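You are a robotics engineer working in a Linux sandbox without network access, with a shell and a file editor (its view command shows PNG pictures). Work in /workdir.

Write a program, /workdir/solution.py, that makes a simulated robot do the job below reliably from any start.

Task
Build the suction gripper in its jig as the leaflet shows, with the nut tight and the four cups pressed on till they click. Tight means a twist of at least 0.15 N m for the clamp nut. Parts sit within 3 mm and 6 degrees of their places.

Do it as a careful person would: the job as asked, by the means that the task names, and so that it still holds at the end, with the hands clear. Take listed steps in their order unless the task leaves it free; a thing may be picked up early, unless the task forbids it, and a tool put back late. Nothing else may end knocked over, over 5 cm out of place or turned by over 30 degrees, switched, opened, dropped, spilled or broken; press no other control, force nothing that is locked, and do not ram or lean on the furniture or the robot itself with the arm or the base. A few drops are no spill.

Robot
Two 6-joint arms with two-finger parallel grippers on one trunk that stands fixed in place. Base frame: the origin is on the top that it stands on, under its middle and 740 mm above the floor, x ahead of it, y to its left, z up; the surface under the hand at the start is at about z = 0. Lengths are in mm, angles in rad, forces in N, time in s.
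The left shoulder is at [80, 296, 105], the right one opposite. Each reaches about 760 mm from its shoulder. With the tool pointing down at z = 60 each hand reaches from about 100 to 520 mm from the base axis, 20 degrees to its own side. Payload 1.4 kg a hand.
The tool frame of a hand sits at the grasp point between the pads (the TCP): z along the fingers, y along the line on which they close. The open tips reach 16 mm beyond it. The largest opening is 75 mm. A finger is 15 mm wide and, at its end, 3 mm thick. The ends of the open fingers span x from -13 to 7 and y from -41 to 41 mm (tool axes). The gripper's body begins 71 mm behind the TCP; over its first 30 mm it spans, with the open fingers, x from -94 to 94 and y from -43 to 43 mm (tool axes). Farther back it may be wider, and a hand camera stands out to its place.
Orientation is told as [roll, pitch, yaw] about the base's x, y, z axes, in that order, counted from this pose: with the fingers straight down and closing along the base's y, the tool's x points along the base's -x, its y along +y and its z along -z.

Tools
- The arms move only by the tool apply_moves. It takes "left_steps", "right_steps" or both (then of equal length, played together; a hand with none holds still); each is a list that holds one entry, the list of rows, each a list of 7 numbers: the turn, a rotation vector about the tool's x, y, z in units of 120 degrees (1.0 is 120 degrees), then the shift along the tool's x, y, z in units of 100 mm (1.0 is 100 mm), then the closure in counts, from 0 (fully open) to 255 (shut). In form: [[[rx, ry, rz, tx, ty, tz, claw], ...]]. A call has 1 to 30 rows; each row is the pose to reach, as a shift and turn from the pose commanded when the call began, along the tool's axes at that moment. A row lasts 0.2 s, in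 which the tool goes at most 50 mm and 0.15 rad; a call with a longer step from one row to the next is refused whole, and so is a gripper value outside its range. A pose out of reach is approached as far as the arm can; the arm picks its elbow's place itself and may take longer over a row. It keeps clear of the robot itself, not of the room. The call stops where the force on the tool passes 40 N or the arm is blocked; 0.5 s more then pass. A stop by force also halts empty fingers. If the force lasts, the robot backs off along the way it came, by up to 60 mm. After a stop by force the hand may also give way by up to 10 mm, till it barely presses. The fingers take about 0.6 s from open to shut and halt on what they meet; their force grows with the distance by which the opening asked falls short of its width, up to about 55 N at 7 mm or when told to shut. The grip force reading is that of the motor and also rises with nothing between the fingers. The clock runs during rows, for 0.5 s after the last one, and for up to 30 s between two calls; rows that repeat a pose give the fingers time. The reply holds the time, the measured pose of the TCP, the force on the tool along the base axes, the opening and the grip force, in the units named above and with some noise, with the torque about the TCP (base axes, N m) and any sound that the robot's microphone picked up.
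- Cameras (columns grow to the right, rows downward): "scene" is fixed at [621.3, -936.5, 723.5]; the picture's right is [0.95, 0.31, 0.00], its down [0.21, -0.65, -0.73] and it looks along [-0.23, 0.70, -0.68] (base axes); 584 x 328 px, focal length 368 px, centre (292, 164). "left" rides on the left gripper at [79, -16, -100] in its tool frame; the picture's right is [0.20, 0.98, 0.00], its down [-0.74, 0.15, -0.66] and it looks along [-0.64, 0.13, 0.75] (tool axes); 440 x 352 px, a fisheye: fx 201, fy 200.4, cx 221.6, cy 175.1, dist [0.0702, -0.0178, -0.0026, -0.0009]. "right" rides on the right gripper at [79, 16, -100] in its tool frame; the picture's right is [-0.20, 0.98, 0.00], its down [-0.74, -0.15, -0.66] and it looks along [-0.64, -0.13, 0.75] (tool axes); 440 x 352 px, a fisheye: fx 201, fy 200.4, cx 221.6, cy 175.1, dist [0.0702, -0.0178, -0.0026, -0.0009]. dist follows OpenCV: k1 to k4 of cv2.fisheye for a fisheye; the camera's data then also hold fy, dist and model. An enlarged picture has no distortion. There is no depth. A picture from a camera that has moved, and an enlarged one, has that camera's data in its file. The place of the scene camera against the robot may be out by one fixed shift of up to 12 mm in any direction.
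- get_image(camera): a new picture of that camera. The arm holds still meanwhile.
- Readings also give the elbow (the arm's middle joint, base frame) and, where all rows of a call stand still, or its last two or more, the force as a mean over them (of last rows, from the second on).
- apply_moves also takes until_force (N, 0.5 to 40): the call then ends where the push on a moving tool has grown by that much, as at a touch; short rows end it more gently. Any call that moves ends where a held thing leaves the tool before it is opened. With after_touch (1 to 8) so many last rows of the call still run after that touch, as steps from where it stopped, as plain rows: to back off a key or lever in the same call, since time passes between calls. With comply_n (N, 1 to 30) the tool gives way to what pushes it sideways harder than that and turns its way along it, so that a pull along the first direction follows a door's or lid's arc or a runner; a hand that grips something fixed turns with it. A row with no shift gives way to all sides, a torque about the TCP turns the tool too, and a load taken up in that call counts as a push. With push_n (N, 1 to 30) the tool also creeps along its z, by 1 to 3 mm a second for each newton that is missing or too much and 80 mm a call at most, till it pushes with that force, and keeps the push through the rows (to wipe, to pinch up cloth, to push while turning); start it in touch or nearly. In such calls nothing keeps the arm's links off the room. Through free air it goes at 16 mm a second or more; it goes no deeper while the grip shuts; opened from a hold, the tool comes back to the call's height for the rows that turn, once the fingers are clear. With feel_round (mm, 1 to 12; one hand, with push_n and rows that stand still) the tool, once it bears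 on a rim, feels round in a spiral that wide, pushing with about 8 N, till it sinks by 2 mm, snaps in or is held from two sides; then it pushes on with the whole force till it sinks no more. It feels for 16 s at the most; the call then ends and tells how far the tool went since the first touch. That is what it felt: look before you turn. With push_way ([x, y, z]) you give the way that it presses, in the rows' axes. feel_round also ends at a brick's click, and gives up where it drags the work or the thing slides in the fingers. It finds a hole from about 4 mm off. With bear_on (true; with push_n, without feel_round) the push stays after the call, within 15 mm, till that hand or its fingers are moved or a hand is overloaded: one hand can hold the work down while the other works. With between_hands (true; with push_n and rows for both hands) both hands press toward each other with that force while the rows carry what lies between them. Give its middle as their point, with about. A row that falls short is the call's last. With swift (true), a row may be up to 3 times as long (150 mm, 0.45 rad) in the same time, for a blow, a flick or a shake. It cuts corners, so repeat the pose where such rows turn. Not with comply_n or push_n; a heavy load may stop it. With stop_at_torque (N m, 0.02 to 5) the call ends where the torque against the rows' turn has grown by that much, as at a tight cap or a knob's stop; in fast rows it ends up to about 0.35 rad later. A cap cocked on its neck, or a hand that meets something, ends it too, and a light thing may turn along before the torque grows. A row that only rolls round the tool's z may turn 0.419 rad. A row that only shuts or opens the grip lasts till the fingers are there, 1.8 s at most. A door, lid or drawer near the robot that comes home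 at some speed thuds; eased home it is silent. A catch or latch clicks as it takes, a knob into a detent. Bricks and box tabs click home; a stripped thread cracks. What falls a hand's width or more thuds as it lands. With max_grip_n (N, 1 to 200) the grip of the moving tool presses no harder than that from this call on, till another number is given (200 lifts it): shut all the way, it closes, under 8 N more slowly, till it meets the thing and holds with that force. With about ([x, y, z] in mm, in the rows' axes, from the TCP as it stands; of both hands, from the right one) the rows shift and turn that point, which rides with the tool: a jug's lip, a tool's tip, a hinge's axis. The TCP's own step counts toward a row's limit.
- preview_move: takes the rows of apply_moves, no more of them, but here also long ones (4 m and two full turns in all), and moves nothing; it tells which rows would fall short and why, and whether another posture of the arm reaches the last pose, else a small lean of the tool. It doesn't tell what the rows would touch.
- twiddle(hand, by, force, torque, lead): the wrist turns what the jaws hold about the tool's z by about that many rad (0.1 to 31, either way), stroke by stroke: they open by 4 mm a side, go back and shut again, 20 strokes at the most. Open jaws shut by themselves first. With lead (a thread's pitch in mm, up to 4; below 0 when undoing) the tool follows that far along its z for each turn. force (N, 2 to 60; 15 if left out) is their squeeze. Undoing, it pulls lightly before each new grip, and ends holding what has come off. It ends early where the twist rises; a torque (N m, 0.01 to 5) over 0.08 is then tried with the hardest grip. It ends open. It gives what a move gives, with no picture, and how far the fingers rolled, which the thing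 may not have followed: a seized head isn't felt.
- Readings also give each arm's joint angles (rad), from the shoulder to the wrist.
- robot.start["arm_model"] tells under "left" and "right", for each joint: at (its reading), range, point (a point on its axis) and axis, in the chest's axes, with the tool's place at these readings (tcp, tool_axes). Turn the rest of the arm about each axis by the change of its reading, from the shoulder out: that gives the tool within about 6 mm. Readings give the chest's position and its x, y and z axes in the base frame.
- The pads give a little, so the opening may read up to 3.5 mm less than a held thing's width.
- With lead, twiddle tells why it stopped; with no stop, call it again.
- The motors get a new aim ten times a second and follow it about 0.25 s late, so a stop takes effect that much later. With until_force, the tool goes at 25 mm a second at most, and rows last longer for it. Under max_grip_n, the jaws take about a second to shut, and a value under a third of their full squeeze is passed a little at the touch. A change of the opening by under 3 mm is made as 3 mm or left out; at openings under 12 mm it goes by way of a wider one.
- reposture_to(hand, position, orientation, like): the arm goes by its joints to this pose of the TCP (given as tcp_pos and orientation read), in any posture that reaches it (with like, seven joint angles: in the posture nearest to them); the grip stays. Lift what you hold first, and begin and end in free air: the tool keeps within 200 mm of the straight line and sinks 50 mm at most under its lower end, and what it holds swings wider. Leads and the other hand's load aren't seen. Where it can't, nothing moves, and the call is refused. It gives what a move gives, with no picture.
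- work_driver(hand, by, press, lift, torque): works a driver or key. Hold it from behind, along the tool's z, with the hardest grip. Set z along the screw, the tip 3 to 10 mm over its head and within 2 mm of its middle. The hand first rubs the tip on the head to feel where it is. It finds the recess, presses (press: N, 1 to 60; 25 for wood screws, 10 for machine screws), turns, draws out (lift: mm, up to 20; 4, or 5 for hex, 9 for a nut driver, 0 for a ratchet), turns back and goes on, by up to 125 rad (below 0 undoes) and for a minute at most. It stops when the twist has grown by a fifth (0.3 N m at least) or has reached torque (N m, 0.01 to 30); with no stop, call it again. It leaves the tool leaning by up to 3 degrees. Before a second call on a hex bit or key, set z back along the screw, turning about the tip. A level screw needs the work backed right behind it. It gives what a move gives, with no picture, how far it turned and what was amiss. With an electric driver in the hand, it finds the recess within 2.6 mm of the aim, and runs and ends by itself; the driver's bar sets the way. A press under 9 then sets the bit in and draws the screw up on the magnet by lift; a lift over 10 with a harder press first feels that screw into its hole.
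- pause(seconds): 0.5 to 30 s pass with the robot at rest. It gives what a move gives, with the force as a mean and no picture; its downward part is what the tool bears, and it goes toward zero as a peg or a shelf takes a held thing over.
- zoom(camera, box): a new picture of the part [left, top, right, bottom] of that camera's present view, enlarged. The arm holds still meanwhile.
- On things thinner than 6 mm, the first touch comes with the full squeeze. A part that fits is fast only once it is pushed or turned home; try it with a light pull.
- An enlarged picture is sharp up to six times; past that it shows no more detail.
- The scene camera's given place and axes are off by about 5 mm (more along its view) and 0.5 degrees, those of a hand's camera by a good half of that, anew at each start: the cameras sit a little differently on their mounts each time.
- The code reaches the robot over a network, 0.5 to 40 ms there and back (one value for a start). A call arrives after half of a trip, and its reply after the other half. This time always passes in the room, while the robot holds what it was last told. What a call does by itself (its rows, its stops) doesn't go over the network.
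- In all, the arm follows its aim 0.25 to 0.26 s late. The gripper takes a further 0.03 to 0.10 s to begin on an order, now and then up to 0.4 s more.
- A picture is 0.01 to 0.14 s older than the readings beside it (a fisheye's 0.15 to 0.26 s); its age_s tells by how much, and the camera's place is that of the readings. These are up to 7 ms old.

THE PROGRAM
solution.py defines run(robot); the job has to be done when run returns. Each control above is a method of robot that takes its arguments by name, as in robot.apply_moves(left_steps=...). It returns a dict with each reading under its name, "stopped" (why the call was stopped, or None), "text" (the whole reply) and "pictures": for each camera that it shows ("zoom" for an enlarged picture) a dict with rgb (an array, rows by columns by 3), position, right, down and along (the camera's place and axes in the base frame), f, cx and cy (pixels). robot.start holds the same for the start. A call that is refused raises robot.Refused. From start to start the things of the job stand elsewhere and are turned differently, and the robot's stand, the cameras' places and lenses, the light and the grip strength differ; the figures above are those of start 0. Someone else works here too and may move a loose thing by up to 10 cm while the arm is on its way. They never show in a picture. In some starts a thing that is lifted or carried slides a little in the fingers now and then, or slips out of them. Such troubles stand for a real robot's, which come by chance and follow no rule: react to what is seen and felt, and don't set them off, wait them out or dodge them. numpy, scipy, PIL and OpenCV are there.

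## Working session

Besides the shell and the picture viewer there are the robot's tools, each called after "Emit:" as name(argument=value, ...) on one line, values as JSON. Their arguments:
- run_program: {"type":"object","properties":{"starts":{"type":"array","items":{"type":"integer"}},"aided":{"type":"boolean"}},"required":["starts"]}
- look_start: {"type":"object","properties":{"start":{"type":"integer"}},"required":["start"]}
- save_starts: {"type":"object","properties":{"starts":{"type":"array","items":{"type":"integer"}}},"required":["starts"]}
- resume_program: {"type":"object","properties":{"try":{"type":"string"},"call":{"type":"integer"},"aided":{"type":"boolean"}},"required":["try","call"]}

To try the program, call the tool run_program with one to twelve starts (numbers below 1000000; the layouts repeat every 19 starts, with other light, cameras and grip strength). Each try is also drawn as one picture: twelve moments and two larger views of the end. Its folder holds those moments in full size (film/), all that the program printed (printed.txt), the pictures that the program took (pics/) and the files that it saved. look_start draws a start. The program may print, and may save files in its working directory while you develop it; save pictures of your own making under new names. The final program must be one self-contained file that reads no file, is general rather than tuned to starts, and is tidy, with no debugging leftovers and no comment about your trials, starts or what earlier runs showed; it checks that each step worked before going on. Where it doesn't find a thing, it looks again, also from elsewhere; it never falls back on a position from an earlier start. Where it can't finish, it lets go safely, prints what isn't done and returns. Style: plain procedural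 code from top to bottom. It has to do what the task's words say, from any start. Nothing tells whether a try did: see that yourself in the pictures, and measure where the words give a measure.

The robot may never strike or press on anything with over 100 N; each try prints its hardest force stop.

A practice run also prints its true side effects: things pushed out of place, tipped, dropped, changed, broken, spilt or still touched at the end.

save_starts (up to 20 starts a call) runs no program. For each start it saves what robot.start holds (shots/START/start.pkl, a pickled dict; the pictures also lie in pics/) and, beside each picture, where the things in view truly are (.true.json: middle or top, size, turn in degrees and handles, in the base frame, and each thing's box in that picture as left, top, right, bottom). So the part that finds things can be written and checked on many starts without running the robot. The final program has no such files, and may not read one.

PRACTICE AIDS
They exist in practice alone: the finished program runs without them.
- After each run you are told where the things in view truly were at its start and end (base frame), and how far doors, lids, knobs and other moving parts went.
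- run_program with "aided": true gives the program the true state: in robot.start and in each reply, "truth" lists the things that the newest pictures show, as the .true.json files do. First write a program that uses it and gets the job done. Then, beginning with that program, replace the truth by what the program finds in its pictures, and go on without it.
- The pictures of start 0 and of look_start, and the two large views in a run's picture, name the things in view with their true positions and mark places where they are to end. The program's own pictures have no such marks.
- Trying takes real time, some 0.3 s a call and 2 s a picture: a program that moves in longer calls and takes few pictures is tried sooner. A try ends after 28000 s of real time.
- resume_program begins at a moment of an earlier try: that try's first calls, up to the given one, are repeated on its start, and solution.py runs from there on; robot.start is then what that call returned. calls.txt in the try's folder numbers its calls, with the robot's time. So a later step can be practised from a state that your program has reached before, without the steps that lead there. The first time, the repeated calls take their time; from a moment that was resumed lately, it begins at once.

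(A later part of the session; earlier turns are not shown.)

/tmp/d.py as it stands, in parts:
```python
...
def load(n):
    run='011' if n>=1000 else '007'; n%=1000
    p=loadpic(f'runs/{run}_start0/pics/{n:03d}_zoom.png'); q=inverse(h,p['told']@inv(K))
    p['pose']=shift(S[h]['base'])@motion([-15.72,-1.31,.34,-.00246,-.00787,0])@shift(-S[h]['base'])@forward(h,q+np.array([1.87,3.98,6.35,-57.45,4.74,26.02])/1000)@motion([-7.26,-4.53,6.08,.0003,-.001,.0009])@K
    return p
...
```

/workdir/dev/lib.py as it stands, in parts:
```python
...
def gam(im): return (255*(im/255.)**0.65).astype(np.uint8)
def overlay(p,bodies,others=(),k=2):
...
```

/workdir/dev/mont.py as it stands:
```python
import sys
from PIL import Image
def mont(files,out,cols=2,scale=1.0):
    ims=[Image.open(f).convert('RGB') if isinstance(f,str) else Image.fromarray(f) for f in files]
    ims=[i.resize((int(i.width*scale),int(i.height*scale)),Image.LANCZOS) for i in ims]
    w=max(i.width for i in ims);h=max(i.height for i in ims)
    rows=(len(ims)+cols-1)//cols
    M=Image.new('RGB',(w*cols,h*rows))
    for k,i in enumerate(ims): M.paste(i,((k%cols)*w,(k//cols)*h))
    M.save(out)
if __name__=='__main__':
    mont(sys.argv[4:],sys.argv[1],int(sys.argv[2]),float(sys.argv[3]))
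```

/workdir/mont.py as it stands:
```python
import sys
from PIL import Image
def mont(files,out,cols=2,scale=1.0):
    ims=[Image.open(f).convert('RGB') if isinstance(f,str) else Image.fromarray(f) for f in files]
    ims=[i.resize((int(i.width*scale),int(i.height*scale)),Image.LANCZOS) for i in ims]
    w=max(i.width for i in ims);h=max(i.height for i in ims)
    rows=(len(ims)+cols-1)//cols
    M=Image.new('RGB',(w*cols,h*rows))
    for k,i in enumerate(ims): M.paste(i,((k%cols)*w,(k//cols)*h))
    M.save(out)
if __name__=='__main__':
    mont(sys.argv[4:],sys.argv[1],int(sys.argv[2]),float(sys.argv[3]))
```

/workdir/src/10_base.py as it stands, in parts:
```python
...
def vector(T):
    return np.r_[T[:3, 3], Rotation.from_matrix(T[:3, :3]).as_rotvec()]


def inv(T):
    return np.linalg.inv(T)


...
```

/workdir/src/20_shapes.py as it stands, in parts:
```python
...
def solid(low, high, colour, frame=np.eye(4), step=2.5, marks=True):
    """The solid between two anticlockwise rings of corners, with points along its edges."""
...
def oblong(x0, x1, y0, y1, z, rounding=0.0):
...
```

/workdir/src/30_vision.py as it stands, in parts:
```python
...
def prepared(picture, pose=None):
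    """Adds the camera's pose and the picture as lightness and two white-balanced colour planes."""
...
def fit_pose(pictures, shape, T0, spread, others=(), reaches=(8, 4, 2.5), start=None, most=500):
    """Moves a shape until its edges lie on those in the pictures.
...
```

Emit:
run_program(starts=[0,1,2,3,4,5,25,7,8,9])

```text
start 0: the program ran to its end; ended at 11 s after 23 calls; force stops 0; side effects: none; picture: runs/012_start0/film.png
truly, at the start (base frame, mm): square hub middle [162.0, -117.0, 35.0], turned -34.0 degrees; long arm middle [363.0, -3.0, 8.0], turned -36.0 degrees; short arm middle [590.0, -234.0, 11.0], turned 49.0 degrees; vacuum ejector middle [471.0, -349.0, 11.0], turned 50.0 degrees; cup stem middle [56.0, 81.0, 36.0], turned -105.0 degrees; coil spring middle [485.0, -137.0, 12.0], turned 60.0 degrees; cup stem middle [537.0, -258.0, 36.0], turned 105.0 degrees; coil spring middle [167.0, -193.0, 12.0], turned -180.0 degrees; cup stem middle [377.0, 142.0, 36.0], turned -15.0 degrees; coil spring middle [94.0, -60.0, 12.0], turned -48.0 degrees; cup stem middle [166.0, 111.0, 36.0], turned -2.0 degrees; coil spring middle [224.0, 133.0, 12.0], turned 84.0 degrees; clamp nut middle [606.0, -361.0, 9.0], turned 109.0 degrees; suction cup middle [680.0, -397.0, 16.0], turned -111.0 degrees; suction cup middle [493.0, -555.0, 16.0], turned 179.0 degrees; suction cup middle [705.0, -495.0, 16.0], turned -164.0 degrees
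truly, at the end (base frame, mm): square hub middle [162.0, -117.0, 35.0], turned -34.0 degrees; long arm middle [363.0, -3.0, 8.0], turned -36.0 degrees; short arm middle [590.0, -234.0, 11.0], turned 49.0 degrees; vacuum ejector middle [471.0, -349.0, 11.0], turned 50.0 degrees; cup stem middle [56.0, 81.0, 36.0], turned -105.0 degrees; coil spring middle [485.0, -137.0, 12.0], turned 60.0 degrees; cup stem middle [537.0, -258.0, 36.0], turned 105.0 degrees; coil spring middle [167.0, -193.0, 12.0], turned -180.0 degrees; cup stem middle [377.0, 142.0, 36.0], turned -15.0 degrees; coil spring middle [94.0, -60.0, 12.0], turned -48.0 degrees; cup stem middle [166.0, 111.0, 36.0], turned -2.0 degrees; coil spring middle [224.0, 133.0, 12.0], turned 84.0 degrees; clamp nut middle [606.0, -361.0, 9.0], turned 109.0 degrees; suction cup middle [680.0, -397.0, 16.0], turned -111.0 degrees; suction cup middle [493.0, -555.0, 16.0], turned 179.0 degrees; suction cup middle [705.0, -495.0, 16.0], turned -164.0 degrees
368.0 292.0 164.0 (328, 584, 3) [(1472.0, 1168.0, 656.0, (328, 584, 3)), (1472.0, 584.0, 656.0, (328, 584, 3)), (1472.0, 0.0, 656.0, (328, 584, 3)), (1472.0, -584.0, 656.0, (328, 584, 3)), (1472.0, 1168.0, 328.0, (328, 584, 3)), (1472.0, 584.0, 328.0, (328, 584, 3))]

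start 1: the program ran to its end; ended at 13 s after 23 calls; force stops 0; side effects: none; picture: runs/012_start1/film.png
truly, at the start (base frame, mm): square hub middle [433.0, 12.0, 35.0], turned -41.0 degrees; long arm middle [233.0, 181.0, 8.0], turned 146.0 degrees; short arm middle [542.0, -113.0, 11.0], turned 57.0 degrees; vacuum ejector middle [495.0, -273.0, 11.0], turned 164.0 degrees; cup stem middle [32.0, 177.0, 36.0], turned -116.0 degrees; cup stem middle [43.0, 82.0, 36.0], turned -29.0 degrees; cup stem middle [238.0, 70.0, 36.0], turned 1.0 degrees; cup stem middle [398.0, 115.0, 36.0], turned 178.0 degrees; clamp nut middle [648.0, -466.0, 9.0], turned -66.0 degrees; suction cup middle [604.0, -246.0, 16.0], turned -30.0 degrees; suction cup middle [403.0, -358.0, 16.0], turned 66.0 degrees; suction cup middle [574.0, -420.0, 16.0], turned 55.0 degrees; suction cup middle [389.0, -464.0, 16.0], turned 178.0 degrees; leaflet middle [521.0, 179.0, 133.0], turned -47.0 degrees; assembly jig middle [329.0, -95.0, 12.0], turned -45.0 degrees; tennis ball middle [724.0, -233.0, 37.0], turned 134.0 degrees
truly, at the end (base frame, mm): square hub middle [433.0, 12.0, 35.0], turned -41.0 degrees; long arm middle [233.0, 181.0, 8.0], turned 146.0 degrees; short arm middle [542.0, -113.0, 11.0], turned 57.0 degrees; vacuum ejector middle [495.0, -273.0, 11.0], turned 164.0 degrees; cup stem middle [32.0, 177.0, 36.0], turned -116.0 degrees; cup stem middle [43.0, 82.0, 36.0], turned -29.0 degrees; cup stem middle [238.0, 70.0, 36.0], turned 1.0 degrees; cup stem middle [398.0, 115.0, 36.0], turned 178.0 degrees; clamp nut middle [648.0, -466.0, 9.0], turned -66.0 degrees; suction cup middle [604.0, -246.0, 16.0], turned -30.0 degrees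; suction cup middle [403.0, -358.0, 16.0], turned 66.0 degrees; suction cup middle [574.0, -420.0, 16.0], turned 55.0 degrees; suction cup middle [389.0, -464.0, 16.0], turned 178.0 degrees
450.6 292.0 164.0 (328, 584, 3) [(1802.3, 1168.0, 656.0, (328, 584, 3)), (1802.3, 584.0, 656.0, (328, 584, 3)), (1802.3, 0.0, 656.0, (328, 584, 3)), (1802.3, -584.0, 656.0, (328, 584, 3)), (1802.3, 1168.0, 328.0, (328, 584, 3)), (1802.3, 584.0, 328.0, (328, 584, 3))]

start 2: the program ran to its end; ended at 11 s after 23 calls; force stops 0; side effects: none; picture: runs/012_start2/film.png
truly, at the start (base frame, mm): square hub middle [137.0, 34.0, 35.0], turned 156.0 degrees; long arm middle [360.0, -17.0, 8.0], turned 129.0 degrees; short arm middle [587.0, -213.0, 11.0], turned 38.0 degrees; vacuum ejector middle [548.0, -635.0, 11.0], turned -54.0 degrees; cup stem middle [234.0, -120.0, 36.0], turned -99.0 degrees; coil spring middle [186.0, 186.0, 12.0], turned -145.0 degrees; cup stem middle [188.0, -40.0, 36.0], turned -26.0 degrees; coil spring middle [248.0, 89.0, 12.0], turned -150.0 degrees; cup stem middle [95.0, -150.0, 36.0], turned -8.0 degrees; cup stem middle [180.0, -229.0, 36.0], turned 63.0 degrees; clamp nut middle [608.0, -439.0, 9.0], turned 77.0 degrees; suction cup middle [415.0, -458.0, 16.0], turned -145.0 degrees; suction cup middle [482.0, -150.0, 16.0], turned -51.0 degrees; suction cup middle [588.0, -307.0, 16.0], turned -113.0 degrees; suction cup middle [671.0, -339.0, 16.0], turned 56.0 degrees; leaflet middle [550.0, 34.0, 133.0], turned -48.0 degrees
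truly, at the end (base frame, mm): square hub middle [137.0, 34.0, 35.0], turned 156.0 degrees; long arm middle [360.0, -17.0, 8.0], turned 129.0 degrees; short arm middle [587.0, -213.0, 11.0], turned 38.0 degrees; vacuum ejector middle [548.0, -635.0, 11.0], turned -54.0 degrees; cup stem middle [234.0, -120.0, 36.0], turned -99.0 degrees; coil spring middle [186.0, 186.0, 12.0], turned -145.0 degrees; cup stem middle [188.0, -40.0, 36.0], turned -26.0 degrees; coil spring middle [248.0, 89.0, 12.0], turned -150.0 degrees; cup stem middle [95.0, -150.0, 36.0], turned -8.0 degrees; cup stem middle [180.0, -229.0, 36.0], turned 63.0 degrees; clamp nut middle [608.0, -439.0, 9.0], turned 77.0 degrees; suction cup middle [415.0, -458.0, 16.0], turned -145.0 degrees; suction cup middle [482.0, -150.0, 16.0], turned -51.0 degrees; suction cup middle [588.0, -307.0, 16.0], turned -113.0 degrees; suction cup middle [671.0, -339.0, 16.0], turned 56.0 degrees; assembly jig middle [364.0, -202.0, 12.0], turned -45.0 degrees
351.7 292.0 164.0 (328, 584, 3) [(1406.7, 1168.0, 656.0, (328, 584, 3)), (1406.7, 584.0, 656.0, (328, 584, 3)), (1406.7, 0.0, 656.0, (328, 584, 3)), (1406.7, -584.0, 656.0, (328, 584, 3)), (1406.7, 1168.0, 328.0, (328, 584, 3)), (1406.7, 584.0, 328.0, (328, 584, 3))]

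start 3: the program ran to its end; ended at 12 s after 23 calls; force stops 0; side effects: none; picture: runs/012_start3/film.png
truly, at the start (base frame, mm): long arm middle [467.0, -12.0, 8.0], turned -90.0 degrees; short arm middle [429.0, -361.0, 11.0], turned 98.0 degrees; vacuum ejector middle [202.0, -389.0, 11.0], turned 91.0 degrees; cup stem middle [442.0, -152.0, 36.0], turned -58.0 degrees; coil spring middle [514.0, 93.0, 12.0], turned -136.0 degrees; cup stem middle [302.0, -33.0, 36.0], turned 92.0 degrees; coil spring middle [266.0, 237.0, 12.0], turned 175.0 degrees; cup stem middle [282.0, 164.0, 36.0], turned 130.0 degrees; coil spring middle [358.0, 291.0, 12.0], turned -63.0 degrees; cup stem middle [218.0, 142.0, 36.0], turned -159.0 degrees; coil spring middle [380.0, -24.0, 12.0], turned -49.0 degrees; clamp nut middle [357.0, -465.0, 9.0], turned -100.0 degrees; suction cup middle [372.0, -534.0, 16.0], turned 8.0 degrees; suction cup middle [114.0, -510.0, 16.0], turned 74.0 degrees; suction cup middle [273.0, -621.0, 16.0], turned -56.0 degrees; suction cup middle [160.0, -312.0, 16.0], turned -15.0 degrees
truly, at the end (base frame, mm): long arm middle [467.0, -12.0, 8.0], turned -90.0 degrees; short arm middle [429.0, -361.0, 11.0], turned 98.0 degrees; vacuum ejector middle [202.0, -389.0, 11.0], turned 91.0 degrees; cup stem middle [442.0, -152.0, 36.0], turned -58.0 degrees; coil spring middle [514.0, 93.0, 12.0], turned -136.0 degrees; coil spring middle [266.0, 237.0, 12.0], turned 175.0 degrees; cup stem middle [282.0, 164.0, 36.0], turned 130.0 degrees; coil spring middle [358.0, 291.0, 12.0], turned -63.0 degrees; coil spring middle [380.0, -24.0, 12.0], turned -49.0 degrees; clamp nut middle [357.0, -465.0, 9.0],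 turned -100.0 degrees; suction cup middle [372.0, -534.0, 16.0], turned 8.0 degrees; suction cup middle [114.0, -510.0, 16.0], turned 74.0 degrees; suction cup middle [273.0, -621.0, 16.0], turned -56.0 degrees; suction cup middle [160.0, -312.0, 16.0], turned -15.0 degrees; assembly jig middle [315.0, -200.0, 12.0], turned -90.0 degrees
450.6 292.0 164.0 (328, 584, 3) [(1802.3, 1168.0, 656.0, (328, 584, 3)), (1802.3, 584.0, 656.0, (328, 584, 3)), (1802.3, 0.0, 656.0, (328, 584, 3)), (1802.3, -584.0, 656.0, (328, 584, 3)), (1802.3, 1168.0, 328.0, (328, 584, 3)), (1802.3, 584.0, 328.0, (328, 584, 3))]

start 4: the program ran to its end; ended at 11 s after 23 calls; force stops 0; side effects: none; picture: runs/012_start4/film.png
truly, at the start (base frame, mm): square hub middle [207.0, -14.0, 35.0], turned -18.0 degrees; long arm middle [367.0, 0.0, 8.0], turned -51.0 degrees; short arm middle [611.0, -218.0, 11.0], turned 56.0 degrees; vacuum ejector middle [553.0, -327.0, 11.0], turned 161.0 degrees; cup stem middle [387.0, 156.0, 36.0], turned 168.0 degrees; coil spring middle [286.0, -314.0, 12.0], turned -10.0 degrees; cup stem middle [256.0, -85.0, 36.0], turned -116.0 degrees; coil spring middle [409.0, 101.0, 12.0], turned 137.0 degrees; cup stem middle [218.0, -230.0, 36.0], turned 39.0 degrees; coil spring middle [219.0, 103.0, 12.0], turned 113.0 degrees; cup stem middle [312.0, 197.0, 36.0], turned 163.0 degrees; coil spring middle [256.0, 200.0, 12.0], turned 92.0 degrees; clamp nut middle [480.0, -132.0, 9.0], turned 106.0 degrees; suction cup middle [514.0, -420.0, 16.0], turned -167.0 degrees; suction cup middle [450.0, -497.0, 16.0], turned -125.0 degrees; suction cup middle [517.0, -611.0, 16.0], turned -155.0 degrees
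truly, at the end (base frame, mm): square hub middle [207.0, -14.0, 35.0], turned -18.0 degrees; long arm middle [367.0, 0.0, 8.0], turned -51.0 degrees; short arm middle [611.0, -218.0, 11.0], turned 56.0 degrees; vacuum ejector middle [553.0, -327.0, 11.0], turned 161.0 degrees; cup stem middle [387.0, 156.0, 36.0], turned 168.0 degrees; cup stem middle [256.0, -85.0, 36.0], turned -116.0 degrees; coil spring middle [409.0, 101.0, 12.0], turned 137.0 degrees; cup stem middle [218.0, -230.0, 36.0], turned 39.0 degrees; coil spring middle [219.0, 103.0, 12.0], turned 113.0 degrees; cup stem middle [312.0, 197.0, 36.0], turned 163.0 degrees; coil spring middle [256.0, 200.0, 12.0], turned 92.0 degrees; clamp nut middle [480.0, -132.0, 9.0], turned 106.0 degrees; suction cup middle [514.0, -420.0, 16.0], turned -167.0 degrees; suction cup middle [450.0, -497.0, 16.0], turned -125.0 degrees; suction cup middle [517.0, -611.0, 16.0], turned -155.0 degrees; suction cup middle [678.0, -424.0, 16.0], turned -172.0 degrees
437.8 292.0 164.0 (328, 584, 3) [(1751.4, 1168.0, 656.0, (328, 584, 3)), (1751.4, 584.0, 656.0, (328, 584, 3)), (1751.4, 0.0, 656.0, (328, 584, 3)), (1751.4, -584.0, 656.0, (328, 584, 3)), (1751.4, 1168.0, 328.0, (328, 584, 3)), (1751.4, 584.0, 328.0, (328, 584, 3))]

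start 5: the program ran to its end; ended at 11 s after 23 calls; force stops 0; side effects: none; picture: runs/012_start5/film.png
truly, at the start (base frame, mm): square hub middle [242.0, -79.0, 35.0], turned 36.0 degrees; long arm middle [228.0, 193.0, 8.0], turned -24.0 degrees; short arm middle [573.0, -230.0, 11.0], turned 48.0 degrees; vacuum ejector middle [539.0, -520.0, 11.0], turned -144.0 degrees; cup stem middle [61.0, 64.0, 36.0], turned 33.0 degrees; coil spring middle [343.0, 46.0, 12.0], turned 31.0 degrees; cup stem middle [18.0, 110.0, 36.0], turned 72.0 degrees; coil spring middle [181.0, -290.0, 12.0], turned -92.0 degrees; cup stem middle [120.0, 31.0, 36.0], turned -56.0 degrees; coil spring middle [202.0, -35.0, 12.0], turned -102.0 degrees; cup stem middle [261.0, 21.0, 36.0], turned 95.0 degrees; coil spring middle [394.0, -14.0, 12.0], turned 159.0 degrees; clamp nut middle [554.0, -306.0, 9.0], turned 96.0 degrees; suction cup middle [460.0, -85.0, 16.0], turned 9.0 degrees; suction cup middle [437.0, -462.0, 16.0], turned 148.0 degrees; suction cup middle [681.0, -374.0, 16.0], turned 67.0 degrees
truly, at the end (base frame, mm): square hub middle [242.0, -79.0, 35.0], turned 36.0 degrees; long arm middle [228.0, 193.0, 8.0], turned -24.0 degrees; short arm middle [573.0, -230.0, 11.0], turned 48.0 degrees; vacuum ejector middle [539.0, -520.0, 11.0], turned -144.0 degrees; cup stem middle [61.0, 64.0, 36.0], turned 33.0 degrees; coil spring middle [343.0, 46.0, 12.0], turned 31.0 degrees; cup stem middle [18.0, 110.0, 36.0], turned 72.0 degrees; coil spring middle [181.0, -290.0, 12.0], turned -92.0 degrees; cup stem middle [120.0, 31.0, 36.0], turned -56.0 degrees; coil spring middle [202.0, -35.0, 12.0], turned -102.0 degrees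; cup stem middle [261.0, 21.0, 36.0], turned 95.0 degrees; coil spring middle [394.0, -14.0, 12.0], turned 159.0 degrees; clamp nut middle [554.0, -306.0, 9.0], turned 96.0 degrees; suction cup middle [460.0, -85.0, 16.0], turned 9.0 degrees; suction cup middle [437.0, -462.0, 16.0], turned 148.0 degrees; suction cup middle [681.0, -374.0, 16.0], turned 67.0 degrees
399.9 292.0 164.0 (328, 584, 3) [(1599.8, 1168.0, 656.0, (328, 584, 3)), (1599.8, 584.0, 656.0, (328, 584, 3)), (1599.8, 0.0, 656.0, (328, 584, 3)), (1599.8, -584.0, 656.0, (328, 584, 3)), (1599.8, 1168.0, 328.0, (328, 584, 3)), (1599.8, 584.0, 328.0, (328, 584, 3))]

start 25: the program ran to its end; ended at 13 s after 23 calls; force stops 0; side effects: none; picture: runs/012_start25/film.png
truly, at the start (base frame, mm): square hub middle [169.0, 78.0, 35.0], turned 24.0 degrees; long arm middle [361.0, 92.0, 8.0], turned 125.0 degrees; short arm middle [505.0, -227.0, 11.0], turned 136.0 degrees; vacuum ejector middle [446.0, -379.0, 11.0], turned -16.0 degrees; cup stem middle [466.0, -13.0, 36.0], turned -134.0 degrees; coil spring middle [251.0, 76.0, 12.0], turned -173.0 degrees; cup stem middle [214.0, -62.0, 36.0], turned -13.0 degrees; coil spring middle [116.0, -54.0, 12.0], turned -48.0 degrees; cup stem middle [279.0, 229.0, 36.0], turned -150.0 degrees; coil spring middle [186.0, 144.0, 12.0], turned 74.0 degrees; cup stem middle [74.0, 132.0, 36.0], turned 45.0 degrees; coil spring middle [93.0, 11.0, 12.0], turned -92.0 degrees; clamp nut middle [285.0, -252.0, 9.0], turned -107.0 degrees; suction cup middle [768.0, -376.0, 16.0], turned -152.0 degrees; suction cup middle [608.0, -268.0, 16.0], turned -31.0 degrees; suction cup middle [497.0, -312.0, 16.0], turned -43.0 degrees
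truly, at the end (base frame, mm): square hub middle [169.0, 78.0, 35.0], turned 24.0 degrees; long arm middle [361.0, 92.0, 8.0], turned 125.0 degrees; short arm middle [505.0, -227.0, 11.0], turned 136.0 degrees; vacuum ejector middle [446.0, -379.0, 11.0], turned -16.0 degrees; cup stem middle [466.0, -13.0, 36.0], turned -134.0 degrees; coil spring middle [251.0, 76.0, 12.0], turned -173.0 degrees; cup stem middle [214.0, -62.0, 36.0], turned -13.0 degrees; coil spring middle [116.0, -54.0, 12.0], turned -48.0 degrees; cup stem middle [279.0, 229.0, 36.0], turned -150.0 degrees; coil spring middle [186.0, 144.0, 12.0], turned 74.0 degrees; cup stem middle [74.0, 132.0, 36.0], turned 45.0 degrees; coil spring middle [93.0, 11.0, 12.0], turned -92.0 degrees; clamp nut middle [285.0, -252.0, 9.0], turned -107.0 degrees; suction cup middle [768.0, -376.0, 16.0], turned -152.0 degrees; suction cup middle [608.0, -268.0, 16.0], turned -31.0 degrees; suction cup middle [497.0, -312.0, 16.0], turned -43.0 degrees
450.6 292.0 164.0 (328, 584, 3) [(1802.3, 1168.0, 656.0, (328, 584, 3)), (1802.3, 584.0, 656.0, (328, 584, 3)), (1802.3, 0.0, 656.0, (328, 584, 3)), (1802.3, -584.0, 656.0, (328, 584, 3)), (1802.3, 1168.0, 328.0, (328, 584, 3)), (1802.3, 584.0, 328.0, (328, 584, 3))]

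start 7: the program ran to its end; ended at 12 s after 23 calls; force stops 0; side effects: none; picture: runs/012_start7/film.png
truly, at the start (base frame, mm): square hub middle [265.0, 3.0, 35.0], turned -138.0 degrees; long arm middle [347.0, 30.0, 8.0], turned -44.0 degrees; short arm middle [583.0, -200.0, 11.0], turned -114.0 degrees; vacuum ejector middle [470.0, -363.0, 11.0], turned -35.0 degrees; cup stem middle [183.0, -180.0, 36.0], turned -143.0 degrees; coil spring middle [199.0, 152.0, 12.0], turned -23.0 degrees; cup stem middle [351.0, 83.0, 36.0], turned -66.0 degrees; cup stem middle [213.0, 73.0, 36.0], turned 90.0 degrees; coil spring middle [72.0, 132.0, 12.0], turned 66.0 degrees; cup stem middle [83.0, 20.0, 36.0], turned 157.0 degrees; clamp nut middle [501.0, -444.0, 9.0], turned 53.0 degrees; suction cup middle [415.0, -405.0, 16.0], turned 143.0 degrees; suction cup middle [610.0, -370.0, 16.0], turned 116.0 degrees; suction cup middle [461.0, -89.0, 16.0], turned -165.0 degrees; suction cup middle [553.0, -286.0, 16.0], turned -46.0 degrees; assembly jig middle [364.0, -202.0, 12.0], turned -45.0 degrees
truly, at the end (base frame, mm): square hub middle [265.0, 3.0, 35.0], turned -138.0 degrees; long arm middle [347.0, 30.0, 8.0], turned -44.0 degrees; short arm middle [583.0, -200.0, 11.0], turned -114.0 degrees; vacuum ejector middle [470.0, -363.0, 11.0], turned -35.0 degrees; cup stem middle [183.0, -180.0, 36.0], turned -143.0 degrees; coil spring middle [199.0, 152.0, 12.0], turned -23.0 degrees; cup stem middle [351.0, 83.0, 36.0], turned -66.0 degrees; cup stem middle [213.0, 73.0, 36.0], turned 90.0 degrees; coil spring middle [72.0, 132.0, 12.0], turned 66.0 degrees; cup stem middle [83.0, 20.0, 36.0], turned 157.0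 degrees; clamp nut middle [501.0, -444.0, 9.0], turned 53.0 degrees; suction cup middle [415.0, -405.0, 16.0], turned 143.0 degrees; suction cup middle [610.0, -370.0, 16.0], turned 116.0 degrees; suction cup middle [461.0, -89.0, 16.0], turned -165.0 degrees; suction cup middle [553.0, -286.0, 16.0], turned -46.0 degrees; assembly jig middle [364.0, -202.0, 12.0], turned -45.0 degrees
351.9 292.0 164.0 (328, 584, 3) [(1407.5, 1168.0, 656.0, (328, 584, 3)), (1407.5, 584.0, 656.0, (328, 584, 3)), (1407.5, 0.0, 656.0, (328, 584, 3)), (1407.5, -584.0, 656.0, (328, 584, 3)), (1407.5, 1168.0, 328.0, (328, 584, 3)), (1407.5, 584.0, 328.0, (328, 584, 3))]

start 8: the program ran to its end; ended at 12 s after 23 calls; force stops 0; side effects: none; picture: runs/012_start8/film.png
truly, at the start (base frame, mm): square hub middle [112.0, 18.0, 35.0], turned -126.0 degrees; long arm middle [302.0, 68.0, 8.0], turned -25.0 degrees; short arm middle [602.0, -207.0, 11.0], turned -141.0 degrees; vacuum ejector middle [278.0, -434.0, 11.0], turned -86.0 degrees; cup stem middle [294.0, -43.0, 36.0], turned 82.0 degrees; coil spring middle [431.0, -57.0, 12.0], turned -155.0 degrees; cup stem middle [146.0, -114.0, 36.0], turned 66.0 degrees; coil spring middle [167.0, -18.0, 12.0], turned -104.0 degrees; coil spring middle [16.0, 72.0, 12.0], turned 46.0 degrees; cup stem middle [289.0, 234.0, 36.0], turned 176.0 degrees; coil spring middle [195.0, 34.0, 12.0], turned 9.0 degrees; clamp nut middle [526.0, -428.0, 9.0], turned 64.0 degrees; suction cup middle [493.0, -81.0, 16.0], turned 101.0 degrees; suction cup middle [473.0, -477.0, 16.0], turned 140.0 degrees; suction cup middle [677.0, -548.0, 16.0], turned 23.0 degrees; suction cup middle [494.0, -320.0, 16.0],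 turned -13.0 degrees
truly, at the end (base frame, mm): square hub middle [112.0, 18.0, 35.0], turned -126.0 degrees; long arm middle [302.0, 68.0, 8.0], turned -25.0 degrees; short arm middle [602.0, -207.0, 11.0], turned -141.0 degrees; vacuum ejector middle [278.0, -434.0, 11.0], turned -86.0 degrees; cup stem middle [294.0, -43.0, 36.0], turned 82.0 degrees; coil spring middle [431.0, -57.0, 12.0], turned -155.0 degrees; cup stem middle [146.0, -114.0, 36.0], turned 66.0 degrees; coil spring middle [167.0, -18.0, 12.0], turned -104.0 degrees; coil spring middle [16.0, 72.0, 12.0], turned 46.0 degrees; cup stem middle [289.0, 234.0, 36.0], turned 176.0 degrees; coil spring middle [195.0, 34.0, 12.0], turned 9.0 degrees; clamp nut middle [526.0, -428.0, 9.0], turned 64.0 degrees; suction cup middle [493.0, -81.0, 16.0], turned 101.0 degrees; suction cup middle [473.0, -477.0, 16.0], turned 140.0 degrees; suction cup middle [677.0, -548.0, 16.0], turned 23.0 degrees; suction cup middle [494.0, -320.0, 16.0], turned -13.0 degrees
386.7 292.0 164.0 (328, 584, 3) [(1546.9, 1168.0, 656.0, (328, 584, 3)), (1546.9, 584.0, 656.0, (328, 584, 3)), (1546.9, 0.0, 656.0, (328, 584, 3)), (1546.9, -584.0, 656.0, (328, 584, 3)), (1546.9, 1168.0, 328.0, (328, 584, 3)), (1546.9, 584.0, 328.0, (328, 584, 3))]

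start 9: the program ran to its end; ended at 11 s after 23 calls; force stops 0; side effects: none; picture: runs/012_start9/film.png
truly, at the start (base frame, mm): square hub middle [261.0, 166.0, 35.0], turned 133.0 degrees; long arm middle [405.0, 81.0, 8.0], turned -43.0 degrees; short arm middle [612.0, -200.0, 11.0], turned 119.0 degrees; vacuum ejector middle [481.0, -397.0, 11.0], turned 111.0 degrees; cup stem middle [42.0, 144.0, 36.0], turned -57.0 degrees; coil spring middle [275.0, -35.0, 12.0], turned -155.0 degrees; cup stem middle [294.0, 84.0, 36.0], turned 118.0 degrees; coil spring middle [212.0, 126.0, 12.0], turned -81.0 degrees; cup stem middle [362.0, 15.0, 36.0], turned -62.0 degrees; coil spring middle [205.0, 14.0, 12.0], turned 140.0 degrees; cup stem middle [-27.0, 189.0, 36.0], turned -139.0 degrees; coil spring middle [214.0, -93.0, 12.0], turned 15.0 degrees; clamp nut middle [494.0, -303.0, 9.0], turned -39.0 degrees; suction cup middle [478.0, -58.0, 16.0], turned 136.0 degrees; suction cup middle [418.0, -488.0, 16.0], turned -67.0 degrees; suction cup middle [690.0, -521.0, 16.0], turned 125.0 degrees
truly, at the end (base frame, mm): square hub middle [261.0, 166.0, 35.0], turned 133.0 degrees; long arm middle [405.0, 81.0, 8.0], turned -43.0 degrees; short arm middle [612.0, -200.0, 11.0], turned 119.0 degrees; vacuum ejector middle [481.0, -397.0, 11.0], turned 111.0 degrees; cup stem middle [42.0, 144.0, 36.0], turned -57.0 degrees; coil spring middle [275.0, -35.0, 12.0], turned -155.0 degrees; cup stem middle [294.0, 84.0, 36.0], turned 118.0 degrees; coil spring middle [212.0, 126.0, 12.0], turned -81.0 degrees; cup stem middle [362.0, 15.0, 36.0], turned -62.0 degrees; coil spring middle [205.0, 14.0, 12.0], turned 140.0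 degrees; cup stem middle [-27.0, 189.0, 36.0], turned -139.0 degrees; coil spring middle [214.0, -93.0, 12.0], turned 15.0 degrees; clamp nut middle [494.0, -303.0, 9.0], turned -39.0 degrees; suction cup middle [478.0, -58.0, 16.0], turned 136.0 degrees; suction cup middle [418.0, -488.0, 16.0], turned -67.0 degrees; suction cup middle [690.0, -521.0, 16.0], turned 125.0 degrees
331.6 292.0 164.0 (328, 584, 3) [(1326.4, 1168.0, 656.0, (328, 584, 3)), (1326.4, 584.0, 656.0, (328, 584, 3)), (1326.4, 0.0, 656.0, (328, 584, 3)), (1326.4, -584.0, 656.0, (328, 584, 3)), (1326.4, 1168.0, 328.0, (328, 584, 3)), (1326.4, 584.0, 328.0, (328, 584, 3))]
```

```bash
cd /workdir; ls runs | tail -10; cat runs/*_start9/printed.txt; ls -la --time-style=full-iso runs/*/scene.pkl | cut -c30-
```

```text
012_start0
012_start1
012_start2
012_start25
012_start3
012_start4
012_start5
012_start7
012_start8
012_start9
331.6 292.0 164.0 (328, 584, 3) [(1326.4, 1168.0, 656.0, (328, 584, 3)), (1326.4, 584.0, 656.0, (328, 584, 3)), (1326.4, 0.0, 656.0, (328, 584, 3)), (1326.4, -584.0, 656.0, (328, 584, 3)), (1326.4, 1168.0, 328.0, (328, 584, 3)), (1326.4, 584.0, 328.0, (328, 584, 3))]
228 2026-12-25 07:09:59.628253546 +0000 runs/012_start0/scene.pkl
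228 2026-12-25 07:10:17.036253546 +0000 runs/012_start1/scene.pkl
228 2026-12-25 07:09:41.504253546 +0000 runs/012_start2/scene.pkl
228 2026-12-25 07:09:44.552253546 +0000 runs/012_start25/scene.pkl
228 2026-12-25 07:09:41.196253546 +0000 runs/012_start3/scene.pkl
228 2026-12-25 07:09:59.716253546 +0000 runs/012_start4/scene.pkl
228 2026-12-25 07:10:14.100253546 +0000 runs/012_start5/scene.pkl
228 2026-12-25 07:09:42.392253546 +0000 runs/012_start7/scene.pkl
228 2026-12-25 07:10:00.420253546 +0000 runs/012_start8/scene.pkl
228 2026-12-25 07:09:59.512253546 +0000 runs/012_start9/scene.pkl
```

```bash
cd /workdir; python3 - <<'E'
exec(open('dev/lib.py').read())
ims=[gam(cv2.resize(pickle.load(open(f'runs/012_start{s}/scene.pkl','rb'))['big']['rgb'],None,fx=.25,fy=.25,interpolation=cv2.INTER_AREA)) for s in [0,1,2,3,4,5,7,8,9]]
mont(ims,'/tmp/a.png',3,1)
E
```

```text
(no output)
```

View /tmp/a.png

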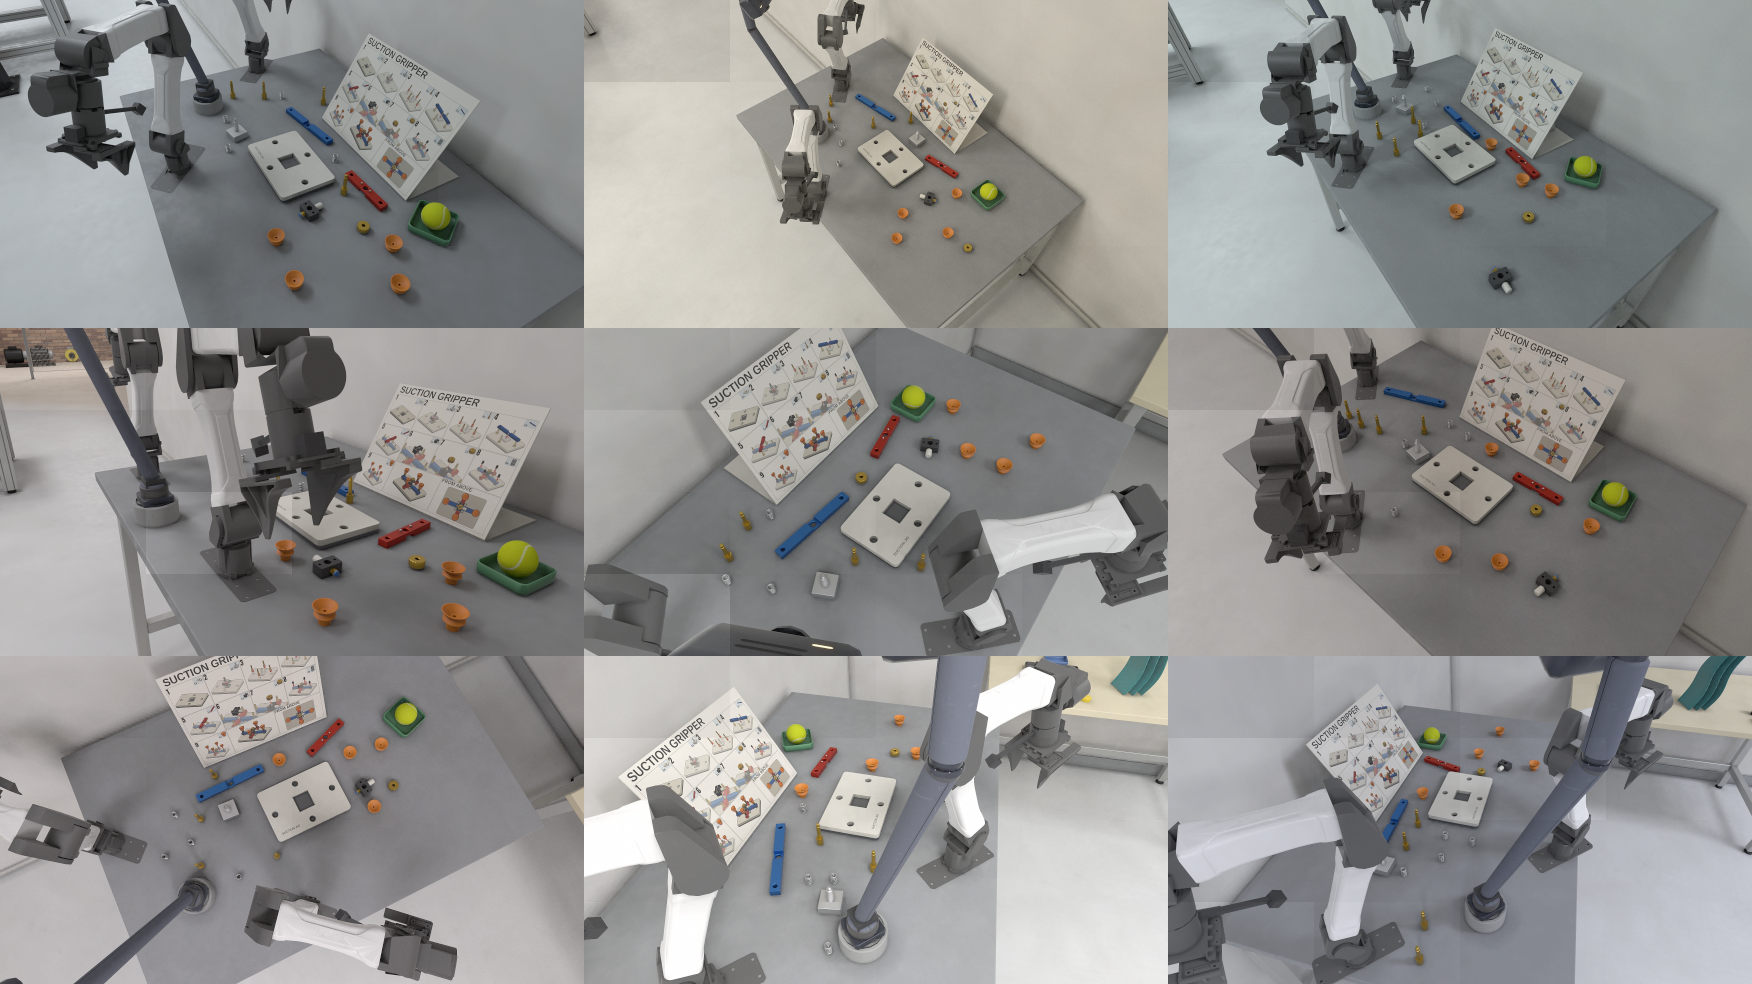

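```bash
cd /workdir; ls /tmp/*.py; grep -l "008_start11" /tmp/*.py; python3 - <<'E'
exec(open('dev/lib.py').read())
log=pickle.load(open('runs/008_start11/log.pkl','rb'))
for e in log: print(type(e), e.keys() if isinstance(e,dict) else len(e), [(round(p['f']),p['rgb'].shape,p.get('model')) for p in e['pics']], e['r']['right_finger_gap'])
ims=[gam(p['rgb']) for e in log[4:8] for p in e['pics'][-1:]]
mont(ims,'/tmp/a.png',4,1)
E
```

```text
/tmp/a.py
/tmp/b.py
/tmp/c.py
/tmp/d.py
/tmp/v.pyTraceback (most recent call last):
  File "<stdin>", line 3, in <module>
KeyError: 'pics'
```

```bash
cd /workdir; python3 - <<'E'
exec(open('dev/lib.py').read())
log=pickle.load(open('runs/008_start11/log.pkl','rb'))
for e in log: print({k:(type(v).__name__ if k!='p' else (round(v['f']),v['rgb'].shape)) for k,v in e.items()}, e['r']['right_finger_gap'])
E
```

```text
Traceback (most recent call last):
  File "<stdin>", line 3, in <module>
KeyError: 'r'
```

```bash
cd /workdir; python3 - <<'E'
exec(open('dev/lib.py').read())
log=pickle.load(open('runs/008_start11/log.pkl','rb'))
for e in log: print({k:(type(v).__name__ if not (isinstance(v,dict) and 'rgb' in v) else (round(v['f']),v['rgb'].shape)) for k,v in e.items()})
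E
cat /tmp/b.py | head -30
```

```text
{'name': 'str', 'read': 'ndarray', 'z': (1211, (328, 584, 3))}
{'name': 'str', 'read': 'ndarray', 'z': (1192, (328, 584, 3))}
{'name': 'str', 'read': 'ndarray', 'z': (1202, (328, 584, 3))}
{'name': 'str', 'read': 'ndarray', 'z': (1192, (328, 584, 3))}
{'name': 'str', 'gap': 'float', 'read': 'ndarray', 'full': (201, (352, 440, 3)), 'z': (469, (440, 440, 3))}
{'name': 'str', 'gap': 'float', 'read': 'ndarray', 'full': (201, (352, 440, 3)), 'z': (469, (440, 440, 3))}
{'name': 'str', 'gap': 'float', 'read': 'ndarray', 'full': (201, (352, 440, 3)), 'z': (469, (440, 440, 3))}
{'name': 'str', 'gap': 'float', 'read': 'ndarray', 'full': (201, (352, 440, 3)), 'z': (469, (440, 440, 3))}
exec(open('dev/lib.py').read())
from scipy.optimize import least_squares
out=pickle.load(open('/tmp/cal0.pkl','rb'))
log=pickle.load(open('runs/005_start0/log.pkl','rb'))
h='right'
Q=np.array([inverse(h,readT(e['r'],h)) for e in log]); idx=[i for i,e in enumerate(log) if e['pics']]
Q[np.isnan(Q)]=0
ok=np.array([o['s']>0.88 for o in out])
def grav(q):
    F=link_frames(h,q); pts=[(F[0][:3,3]+F[1][:3,3])/2,(F[1][:3,3]+F[2][:3,3])/2,F[3][:3,3],moved(F[5],[-44,0,-100])]; m=[1.2,1.0,.7,.8]
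    F=[shift(S[h]['base'])]+F; t=np.zeros(6)
    for j in range(6):
        for k,(p,mm) in enumerate(zip(pts,m)):
            if j<=[1,2,3,5][k]: t[j]+=np.cross(p-F[j][:3,3],[0,0,-9.81e-3*mm])@F[j+1][:3,AXES[j]]
    return t
G=np.array([grav(Q[i]) for i in idx])
def play(b):
    x=np.zeros(6);o=[];prev=Q[0]
    for q in Q:
        x=np.clip(x-(q-prev),-np.abs(b),np.abs(b)); prev=q; o.append(x)
    return np.array(o)[idx]
def res(P):
    pl=play(P[6:12]); r=[]
    Tm=forward(h,Q[idx]+P[:6]+pl+G*P[12:18])
    W=upright(364,-202)@motion([P[24],P[25],0,0,0,P[26]])@upright(-364,202)
    for k,o in enumerate(out):
        v=vector(inv(W@o['R']@o['E'])@Tm[k]@motion(P[18:24])); r.append(v*[1,1,1,200,200,200])
    return np.array(r)[ok]
pri=np.r_[[.1]*6,[.02]*6,[.01]*6,[3,3,3,.006,.006,.006],[.4,.4,.006]]
r=least_squares(lambda P:np.r_[res(P).ravel()/.4,P/pri],np.r_[[0]*6,[.002]*6,[0]*15],loss='soft_l1',x_scale=pri)
```

```bash
cd /workdir; cat > /tmp/f.py <<'E'
exec(open('dev/lib.py').read())
log=pickle.load(open('runs/008_start11/log.pkl','rb'))
def finger(x,gap):
    out=[]
    # z, back x, front x, thickness, recess
    rows=[(16,x[0],x[1],x[2],0),(13.5,x[3],x[4],x[5],0),(-12,x[6],x[7],x[8],0),(-42,x[9],x[10],x[11],x[12])]
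    for sg in (1,-1):
        rings=[]
        for z,b,f,t,rec in rows:
            y=sorted([sg*(gap/2+rec),sg*(gap/2+t)])
            rings.append(oblong(b,f,y[0],y[1],z))
        out+=[solid(lo,hi,FINGER,step=1.5) for hi,lo in zip(rings,rings[1:])]
    return out
x=np.array([1,5.5,1.5,-7,7,2,-28,7,6.5,-45,7,19,1.8])
ims=[]
for e in log[4:8]:
    p=prepared(e['z']); p['pose']=inv(e['read'])@p['told']
    T=fit_pose([p],finger(x,e['gap']),np.eye(4),[3,3,3,.01,.01,.01],reaches=(15,8,4,2))
    print(e['gap'],vector(T[0])*[1,1,1,1000,1000,1000],T[1:])
    ims.append(overlay(p,[(finger(x,e['gap']),T[0])],k=1))
mont(ims,'/tmp/a.png',4,1)
E
python3 /tmp/f.py
```

```text
75.0 [ 1.68 -2.61  1.4   2.98  1.79 -2.1 ] (np.float64(0.5952380952380952), 125)
46.0 [ 2.46 -2.17  0.23  2.56  1.82  0.06] (np.float64(0.611764705882353), 156)
16.0 [ 3.36 -1.88  0.04  7.18  3.44  3.65] (np.float64(0.44805194805194803), 138)
0.0 [ 1.18 -2.32  1.16  1.54 -1.13  0.41] (np.float64(0.45685279187817257), 90)
```

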